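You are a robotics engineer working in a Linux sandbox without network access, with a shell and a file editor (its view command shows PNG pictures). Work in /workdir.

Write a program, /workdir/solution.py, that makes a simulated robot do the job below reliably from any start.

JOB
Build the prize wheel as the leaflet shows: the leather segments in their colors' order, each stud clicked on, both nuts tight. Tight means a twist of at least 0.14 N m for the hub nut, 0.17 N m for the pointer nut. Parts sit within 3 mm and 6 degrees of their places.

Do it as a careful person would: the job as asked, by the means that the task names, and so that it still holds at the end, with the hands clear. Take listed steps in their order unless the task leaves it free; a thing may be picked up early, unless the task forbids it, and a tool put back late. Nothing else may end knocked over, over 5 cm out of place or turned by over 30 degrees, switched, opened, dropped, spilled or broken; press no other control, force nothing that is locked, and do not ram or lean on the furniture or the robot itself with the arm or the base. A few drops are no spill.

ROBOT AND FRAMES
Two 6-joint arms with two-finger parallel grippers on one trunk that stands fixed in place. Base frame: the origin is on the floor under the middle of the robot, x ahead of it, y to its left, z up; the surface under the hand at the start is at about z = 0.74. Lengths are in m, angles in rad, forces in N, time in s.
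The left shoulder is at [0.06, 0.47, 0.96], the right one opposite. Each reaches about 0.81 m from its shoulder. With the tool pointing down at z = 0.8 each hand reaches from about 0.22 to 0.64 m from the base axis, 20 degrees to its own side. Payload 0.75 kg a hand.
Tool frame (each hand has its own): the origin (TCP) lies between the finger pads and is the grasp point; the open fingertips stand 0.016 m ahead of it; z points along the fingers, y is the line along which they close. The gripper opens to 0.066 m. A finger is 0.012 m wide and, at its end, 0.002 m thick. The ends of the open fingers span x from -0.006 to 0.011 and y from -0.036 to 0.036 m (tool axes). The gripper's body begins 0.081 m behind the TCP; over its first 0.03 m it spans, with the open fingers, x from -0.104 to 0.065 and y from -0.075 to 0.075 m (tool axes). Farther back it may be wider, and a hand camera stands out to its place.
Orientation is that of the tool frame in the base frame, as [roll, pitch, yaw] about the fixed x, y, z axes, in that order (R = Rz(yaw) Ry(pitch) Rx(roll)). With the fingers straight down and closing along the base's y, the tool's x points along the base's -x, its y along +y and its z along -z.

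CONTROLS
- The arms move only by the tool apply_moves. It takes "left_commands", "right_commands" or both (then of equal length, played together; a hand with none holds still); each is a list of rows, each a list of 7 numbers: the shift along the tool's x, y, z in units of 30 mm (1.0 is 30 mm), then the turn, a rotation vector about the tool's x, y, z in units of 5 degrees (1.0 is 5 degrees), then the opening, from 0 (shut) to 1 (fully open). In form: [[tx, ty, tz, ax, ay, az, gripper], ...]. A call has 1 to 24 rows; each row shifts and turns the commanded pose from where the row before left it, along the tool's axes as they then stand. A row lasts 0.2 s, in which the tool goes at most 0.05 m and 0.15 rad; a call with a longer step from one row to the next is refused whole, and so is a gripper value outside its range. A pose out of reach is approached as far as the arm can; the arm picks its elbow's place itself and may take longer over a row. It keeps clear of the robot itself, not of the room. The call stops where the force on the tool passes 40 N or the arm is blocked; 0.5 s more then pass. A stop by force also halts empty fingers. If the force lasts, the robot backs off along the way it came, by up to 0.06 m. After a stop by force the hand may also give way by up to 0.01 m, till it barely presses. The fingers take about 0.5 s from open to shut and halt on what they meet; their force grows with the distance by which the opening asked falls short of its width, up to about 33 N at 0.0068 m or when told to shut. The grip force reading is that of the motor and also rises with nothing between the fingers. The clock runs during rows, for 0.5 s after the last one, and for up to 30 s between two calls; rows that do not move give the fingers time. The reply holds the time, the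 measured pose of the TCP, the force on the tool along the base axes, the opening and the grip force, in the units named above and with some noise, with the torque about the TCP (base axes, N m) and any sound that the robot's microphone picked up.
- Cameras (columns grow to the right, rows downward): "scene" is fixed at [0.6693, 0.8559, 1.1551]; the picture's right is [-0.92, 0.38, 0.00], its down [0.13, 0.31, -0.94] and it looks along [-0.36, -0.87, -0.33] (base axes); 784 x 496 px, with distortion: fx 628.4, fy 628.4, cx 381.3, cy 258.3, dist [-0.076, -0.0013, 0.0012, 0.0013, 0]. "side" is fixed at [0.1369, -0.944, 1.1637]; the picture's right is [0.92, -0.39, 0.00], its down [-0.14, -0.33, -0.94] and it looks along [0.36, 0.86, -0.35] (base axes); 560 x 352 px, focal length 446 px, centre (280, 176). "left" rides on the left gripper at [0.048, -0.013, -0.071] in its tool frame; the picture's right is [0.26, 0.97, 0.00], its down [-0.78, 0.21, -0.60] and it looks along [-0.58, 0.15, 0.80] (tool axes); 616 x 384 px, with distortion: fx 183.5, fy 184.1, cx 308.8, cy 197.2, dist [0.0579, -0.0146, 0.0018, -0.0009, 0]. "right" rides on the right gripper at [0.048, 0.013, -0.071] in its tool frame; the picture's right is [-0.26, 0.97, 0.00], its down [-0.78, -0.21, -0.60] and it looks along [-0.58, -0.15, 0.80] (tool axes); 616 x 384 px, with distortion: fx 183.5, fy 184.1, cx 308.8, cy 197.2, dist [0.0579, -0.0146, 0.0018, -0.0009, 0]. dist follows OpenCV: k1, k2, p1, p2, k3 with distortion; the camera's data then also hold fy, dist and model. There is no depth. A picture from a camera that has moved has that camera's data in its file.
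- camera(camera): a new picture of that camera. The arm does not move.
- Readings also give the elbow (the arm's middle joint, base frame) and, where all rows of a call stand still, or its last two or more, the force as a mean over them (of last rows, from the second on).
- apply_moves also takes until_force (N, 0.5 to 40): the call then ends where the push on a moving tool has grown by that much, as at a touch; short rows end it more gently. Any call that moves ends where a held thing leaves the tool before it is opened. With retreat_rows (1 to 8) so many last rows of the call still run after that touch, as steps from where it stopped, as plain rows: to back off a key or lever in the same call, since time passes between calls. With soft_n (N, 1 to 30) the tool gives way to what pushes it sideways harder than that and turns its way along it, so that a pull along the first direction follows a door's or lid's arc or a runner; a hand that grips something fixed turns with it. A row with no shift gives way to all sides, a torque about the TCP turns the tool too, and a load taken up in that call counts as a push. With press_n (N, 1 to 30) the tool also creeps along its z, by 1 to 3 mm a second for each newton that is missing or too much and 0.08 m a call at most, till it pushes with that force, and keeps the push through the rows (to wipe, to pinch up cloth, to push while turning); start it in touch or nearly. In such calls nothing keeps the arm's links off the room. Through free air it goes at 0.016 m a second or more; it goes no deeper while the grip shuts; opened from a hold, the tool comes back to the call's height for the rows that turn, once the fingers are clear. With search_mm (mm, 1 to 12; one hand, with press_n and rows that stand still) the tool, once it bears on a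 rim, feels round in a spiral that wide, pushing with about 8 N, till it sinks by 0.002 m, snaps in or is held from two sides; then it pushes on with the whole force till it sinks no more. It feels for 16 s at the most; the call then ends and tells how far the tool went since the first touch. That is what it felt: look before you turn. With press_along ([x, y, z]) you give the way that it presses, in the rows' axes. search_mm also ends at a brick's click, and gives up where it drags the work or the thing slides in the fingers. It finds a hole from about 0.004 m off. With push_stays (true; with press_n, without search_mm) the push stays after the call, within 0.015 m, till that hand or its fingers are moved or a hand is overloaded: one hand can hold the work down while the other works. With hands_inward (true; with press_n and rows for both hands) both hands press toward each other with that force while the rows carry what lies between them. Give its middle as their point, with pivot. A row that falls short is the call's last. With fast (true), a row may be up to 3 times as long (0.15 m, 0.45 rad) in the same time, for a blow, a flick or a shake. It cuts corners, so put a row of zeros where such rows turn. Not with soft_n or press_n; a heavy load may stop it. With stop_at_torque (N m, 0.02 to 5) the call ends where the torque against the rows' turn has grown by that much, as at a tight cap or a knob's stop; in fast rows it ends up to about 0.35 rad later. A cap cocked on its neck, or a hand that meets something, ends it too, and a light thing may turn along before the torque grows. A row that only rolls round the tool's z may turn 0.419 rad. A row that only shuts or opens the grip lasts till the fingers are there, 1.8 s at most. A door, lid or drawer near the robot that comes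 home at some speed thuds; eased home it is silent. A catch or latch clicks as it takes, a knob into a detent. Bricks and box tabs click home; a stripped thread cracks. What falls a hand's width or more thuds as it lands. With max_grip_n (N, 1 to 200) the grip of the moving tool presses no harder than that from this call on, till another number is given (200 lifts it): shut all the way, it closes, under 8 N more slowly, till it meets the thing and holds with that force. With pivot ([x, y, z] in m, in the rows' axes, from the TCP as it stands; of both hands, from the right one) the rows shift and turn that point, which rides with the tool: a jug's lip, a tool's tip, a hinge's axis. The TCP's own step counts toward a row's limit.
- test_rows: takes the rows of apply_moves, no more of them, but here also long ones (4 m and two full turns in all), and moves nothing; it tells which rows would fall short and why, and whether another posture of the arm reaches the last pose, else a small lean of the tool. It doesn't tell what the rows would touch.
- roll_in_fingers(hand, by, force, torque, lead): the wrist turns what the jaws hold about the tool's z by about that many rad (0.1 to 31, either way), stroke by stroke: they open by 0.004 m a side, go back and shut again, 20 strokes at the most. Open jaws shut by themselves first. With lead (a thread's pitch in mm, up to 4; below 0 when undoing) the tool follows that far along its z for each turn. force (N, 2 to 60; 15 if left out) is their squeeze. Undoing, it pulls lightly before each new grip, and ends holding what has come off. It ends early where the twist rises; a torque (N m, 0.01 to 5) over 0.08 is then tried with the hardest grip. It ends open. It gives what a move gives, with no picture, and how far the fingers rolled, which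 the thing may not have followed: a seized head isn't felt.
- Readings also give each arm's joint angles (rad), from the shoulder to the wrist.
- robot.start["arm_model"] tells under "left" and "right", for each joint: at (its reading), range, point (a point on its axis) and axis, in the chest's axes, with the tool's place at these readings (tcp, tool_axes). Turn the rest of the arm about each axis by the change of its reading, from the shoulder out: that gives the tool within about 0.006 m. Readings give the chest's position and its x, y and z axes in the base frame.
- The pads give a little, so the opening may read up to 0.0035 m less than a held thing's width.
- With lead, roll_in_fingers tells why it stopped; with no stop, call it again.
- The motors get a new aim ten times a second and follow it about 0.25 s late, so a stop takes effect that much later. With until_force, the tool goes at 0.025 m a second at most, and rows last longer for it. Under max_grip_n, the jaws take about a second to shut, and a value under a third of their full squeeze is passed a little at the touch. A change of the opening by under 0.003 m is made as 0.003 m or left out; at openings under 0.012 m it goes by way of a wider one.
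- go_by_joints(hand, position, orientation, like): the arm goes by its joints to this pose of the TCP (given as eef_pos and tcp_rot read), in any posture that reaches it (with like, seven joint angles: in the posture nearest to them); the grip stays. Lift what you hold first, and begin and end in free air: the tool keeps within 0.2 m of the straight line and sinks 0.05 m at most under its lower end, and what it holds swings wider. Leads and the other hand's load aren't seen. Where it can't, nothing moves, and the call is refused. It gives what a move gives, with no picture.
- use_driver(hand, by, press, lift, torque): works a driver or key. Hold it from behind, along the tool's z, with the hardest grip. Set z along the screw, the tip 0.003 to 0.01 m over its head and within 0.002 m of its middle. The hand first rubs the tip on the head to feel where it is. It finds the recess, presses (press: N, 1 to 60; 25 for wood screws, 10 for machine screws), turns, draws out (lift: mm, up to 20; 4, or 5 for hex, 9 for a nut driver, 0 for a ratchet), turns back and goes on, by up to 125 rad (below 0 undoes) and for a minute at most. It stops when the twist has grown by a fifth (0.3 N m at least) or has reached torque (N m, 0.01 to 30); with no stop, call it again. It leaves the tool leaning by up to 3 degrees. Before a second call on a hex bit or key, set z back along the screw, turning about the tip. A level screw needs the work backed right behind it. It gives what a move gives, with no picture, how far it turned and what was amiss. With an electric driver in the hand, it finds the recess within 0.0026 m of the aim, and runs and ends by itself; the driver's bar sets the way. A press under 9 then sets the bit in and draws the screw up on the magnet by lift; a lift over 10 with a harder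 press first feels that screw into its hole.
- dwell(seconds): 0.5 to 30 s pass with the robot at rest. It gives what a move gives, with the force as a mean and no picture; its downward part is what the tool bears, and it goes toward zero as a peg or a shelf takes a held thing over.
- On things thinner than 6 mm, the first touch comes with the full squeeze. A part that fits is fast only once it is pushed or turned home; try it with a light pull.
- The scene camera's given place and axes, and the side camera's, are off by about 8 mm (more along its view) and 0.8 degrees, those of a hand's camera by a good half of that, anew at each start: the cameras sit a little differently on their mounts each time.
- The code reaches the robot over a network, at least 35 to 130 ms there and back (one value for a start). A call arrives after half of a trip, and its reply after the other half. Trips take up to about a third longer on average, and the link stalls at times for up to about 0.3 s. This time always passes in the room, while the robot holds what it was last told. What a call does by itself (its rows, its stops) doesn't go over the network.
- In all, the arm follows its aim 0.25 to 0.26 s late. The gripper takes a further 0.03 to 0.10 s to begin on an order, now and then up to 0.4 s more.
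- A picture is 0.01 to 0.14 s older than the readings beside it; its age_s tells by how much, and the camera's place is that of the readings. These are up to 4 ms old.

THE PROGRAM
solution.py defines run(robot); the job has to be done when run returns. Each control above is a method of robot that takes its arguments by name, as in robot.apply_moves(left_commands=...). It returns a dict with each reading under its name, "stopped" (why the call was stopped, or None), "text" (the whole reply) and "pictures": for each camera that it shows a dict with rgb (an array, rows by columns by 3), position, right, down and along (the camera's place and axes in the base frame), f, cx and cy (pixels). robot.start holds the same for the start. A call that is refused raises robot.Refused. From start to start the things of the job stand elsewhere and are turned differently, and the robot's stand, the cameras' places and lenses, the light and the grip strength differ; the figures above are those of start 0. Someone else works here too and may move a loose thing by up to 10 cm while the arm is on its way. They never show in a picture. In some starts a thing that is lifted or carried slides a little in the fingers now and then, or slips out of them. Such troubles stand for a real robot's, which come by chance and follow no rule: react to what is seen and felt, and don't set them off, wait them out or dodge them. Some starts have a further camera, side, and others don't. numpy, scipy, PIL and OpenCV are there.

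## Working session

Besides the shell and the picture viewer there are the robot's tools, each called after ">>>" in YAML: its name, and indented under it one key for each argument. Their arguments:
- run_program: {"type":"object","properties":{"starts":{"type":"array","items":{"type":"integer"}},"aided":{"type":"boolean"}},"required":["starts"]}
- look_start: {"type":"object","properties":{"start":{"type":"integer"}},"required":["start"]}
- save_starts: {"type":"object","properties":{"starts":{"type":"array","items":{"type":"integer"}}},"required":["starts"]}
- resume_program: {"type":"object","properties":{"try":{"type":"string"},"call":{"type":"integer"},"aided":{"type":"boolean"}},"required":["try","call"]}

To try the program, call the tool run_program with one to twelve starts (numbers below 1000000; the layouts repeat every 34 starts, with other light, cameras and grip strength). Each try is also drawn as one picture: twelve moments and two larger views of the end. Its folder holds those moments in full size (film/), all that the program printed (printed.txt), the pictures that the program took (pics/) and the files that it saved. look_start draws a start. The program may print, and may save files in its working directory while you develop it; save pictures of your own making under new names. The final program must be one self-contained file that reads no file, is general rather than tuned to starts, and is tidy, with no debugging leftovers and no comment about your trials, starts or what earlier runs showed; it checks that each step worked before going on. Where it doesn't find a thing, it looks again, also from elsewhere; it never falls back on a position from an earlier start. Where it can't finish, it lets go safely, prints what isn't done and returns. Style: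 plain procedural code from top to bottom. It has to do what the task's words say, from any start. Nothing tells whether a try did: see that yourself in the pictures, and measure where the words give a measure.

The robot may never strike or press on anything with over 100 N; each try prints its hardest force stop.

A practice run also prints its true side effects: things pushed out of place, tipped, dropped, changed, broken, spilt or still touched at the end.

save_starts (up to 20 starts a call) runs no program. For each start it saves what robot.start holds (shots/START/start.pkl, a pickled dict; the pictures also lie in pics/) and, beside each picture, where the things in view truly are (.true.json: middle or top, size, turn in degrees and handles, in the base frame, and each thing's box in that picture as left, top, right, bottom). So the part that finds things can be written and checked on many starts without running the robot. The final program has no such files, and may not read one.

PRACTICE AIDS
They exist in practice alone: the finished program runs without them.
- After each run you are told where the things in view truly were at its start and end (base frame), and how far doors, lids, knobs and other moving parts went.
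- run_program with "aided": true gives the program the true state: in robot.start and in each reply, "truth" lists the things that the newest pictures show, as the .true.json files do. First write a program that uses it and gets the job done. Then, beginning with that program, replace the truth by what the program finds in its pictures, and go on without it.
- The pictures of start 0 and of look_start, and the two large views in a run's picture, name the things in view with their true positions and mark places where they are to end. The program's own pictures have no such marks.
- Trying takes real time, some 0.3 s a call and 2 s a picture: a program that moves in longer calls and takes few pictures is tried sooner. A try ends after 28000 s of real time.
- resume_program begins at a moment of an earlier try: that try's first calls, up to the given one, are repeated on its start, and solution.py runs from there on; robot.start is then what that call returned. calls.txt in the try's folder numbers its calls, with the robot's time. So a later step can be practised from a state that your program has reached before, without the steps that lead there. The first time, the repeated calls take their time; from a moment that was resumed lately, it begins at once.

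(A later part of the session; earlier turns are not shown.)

View /workdir/m4.png

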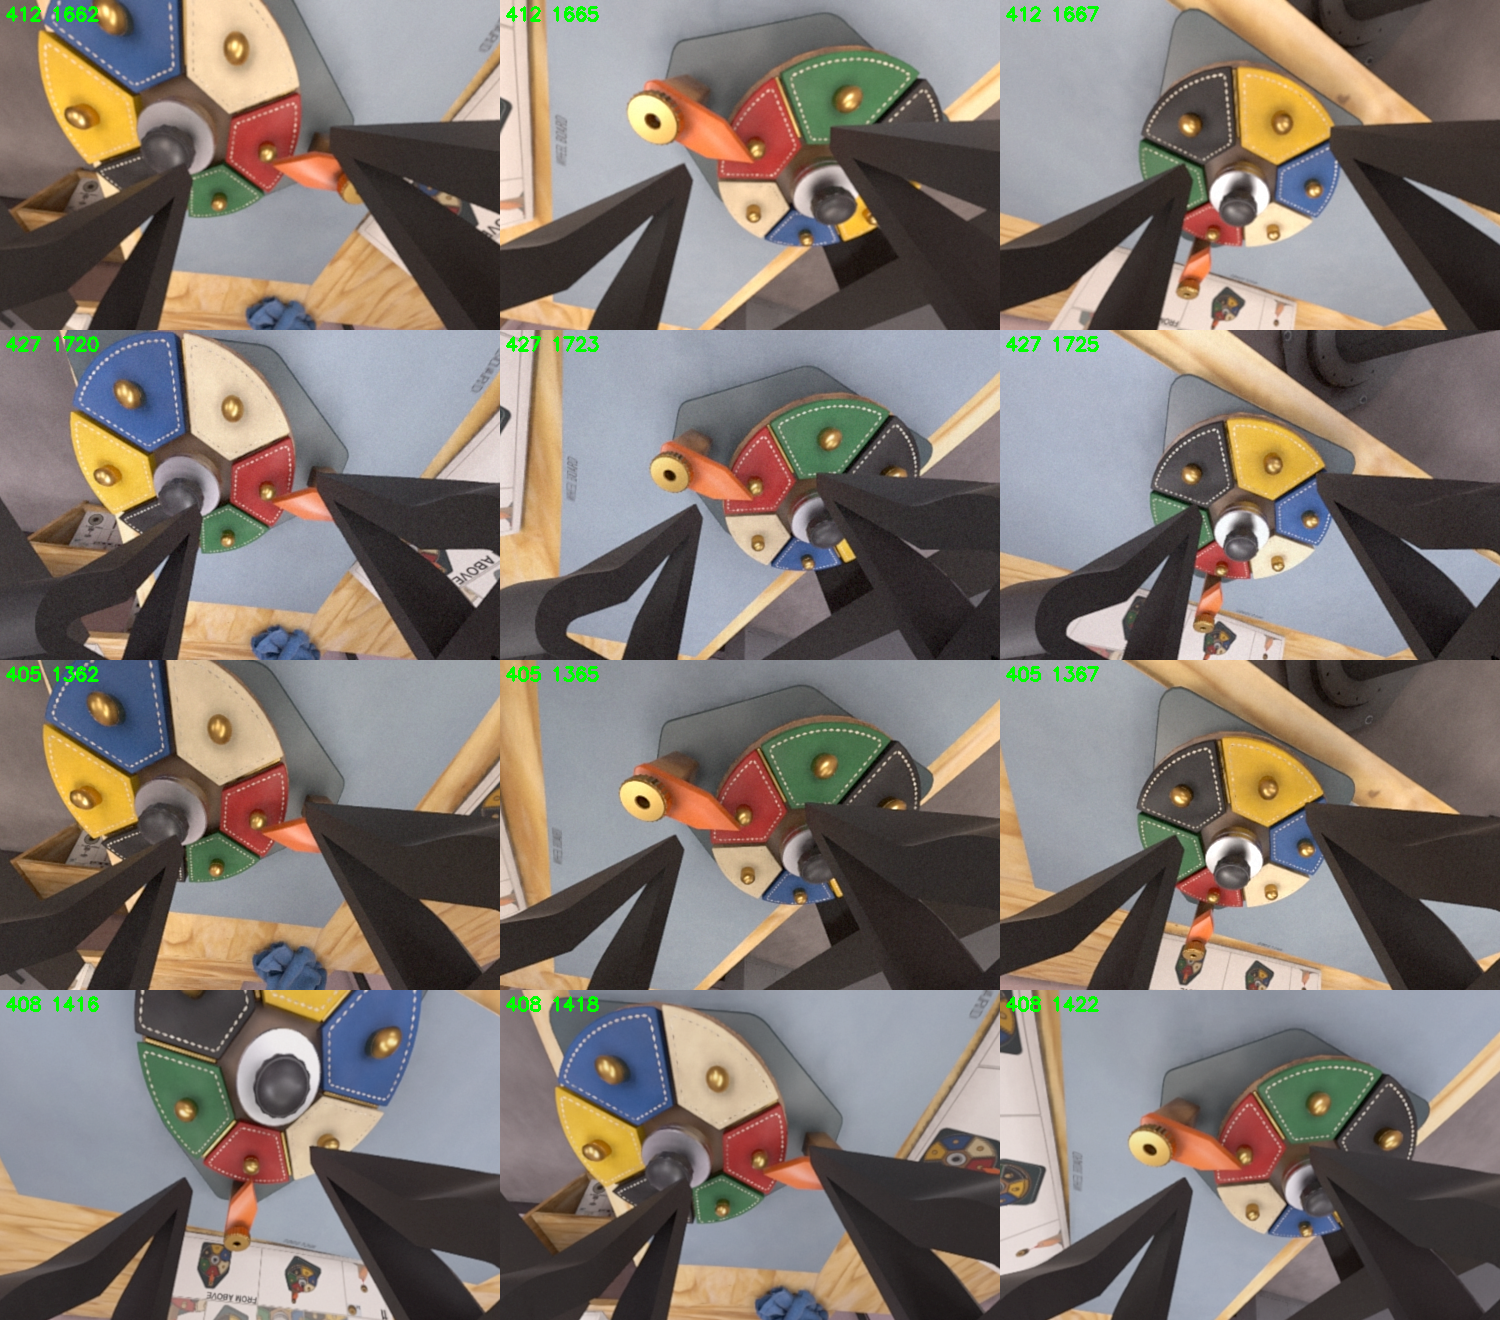

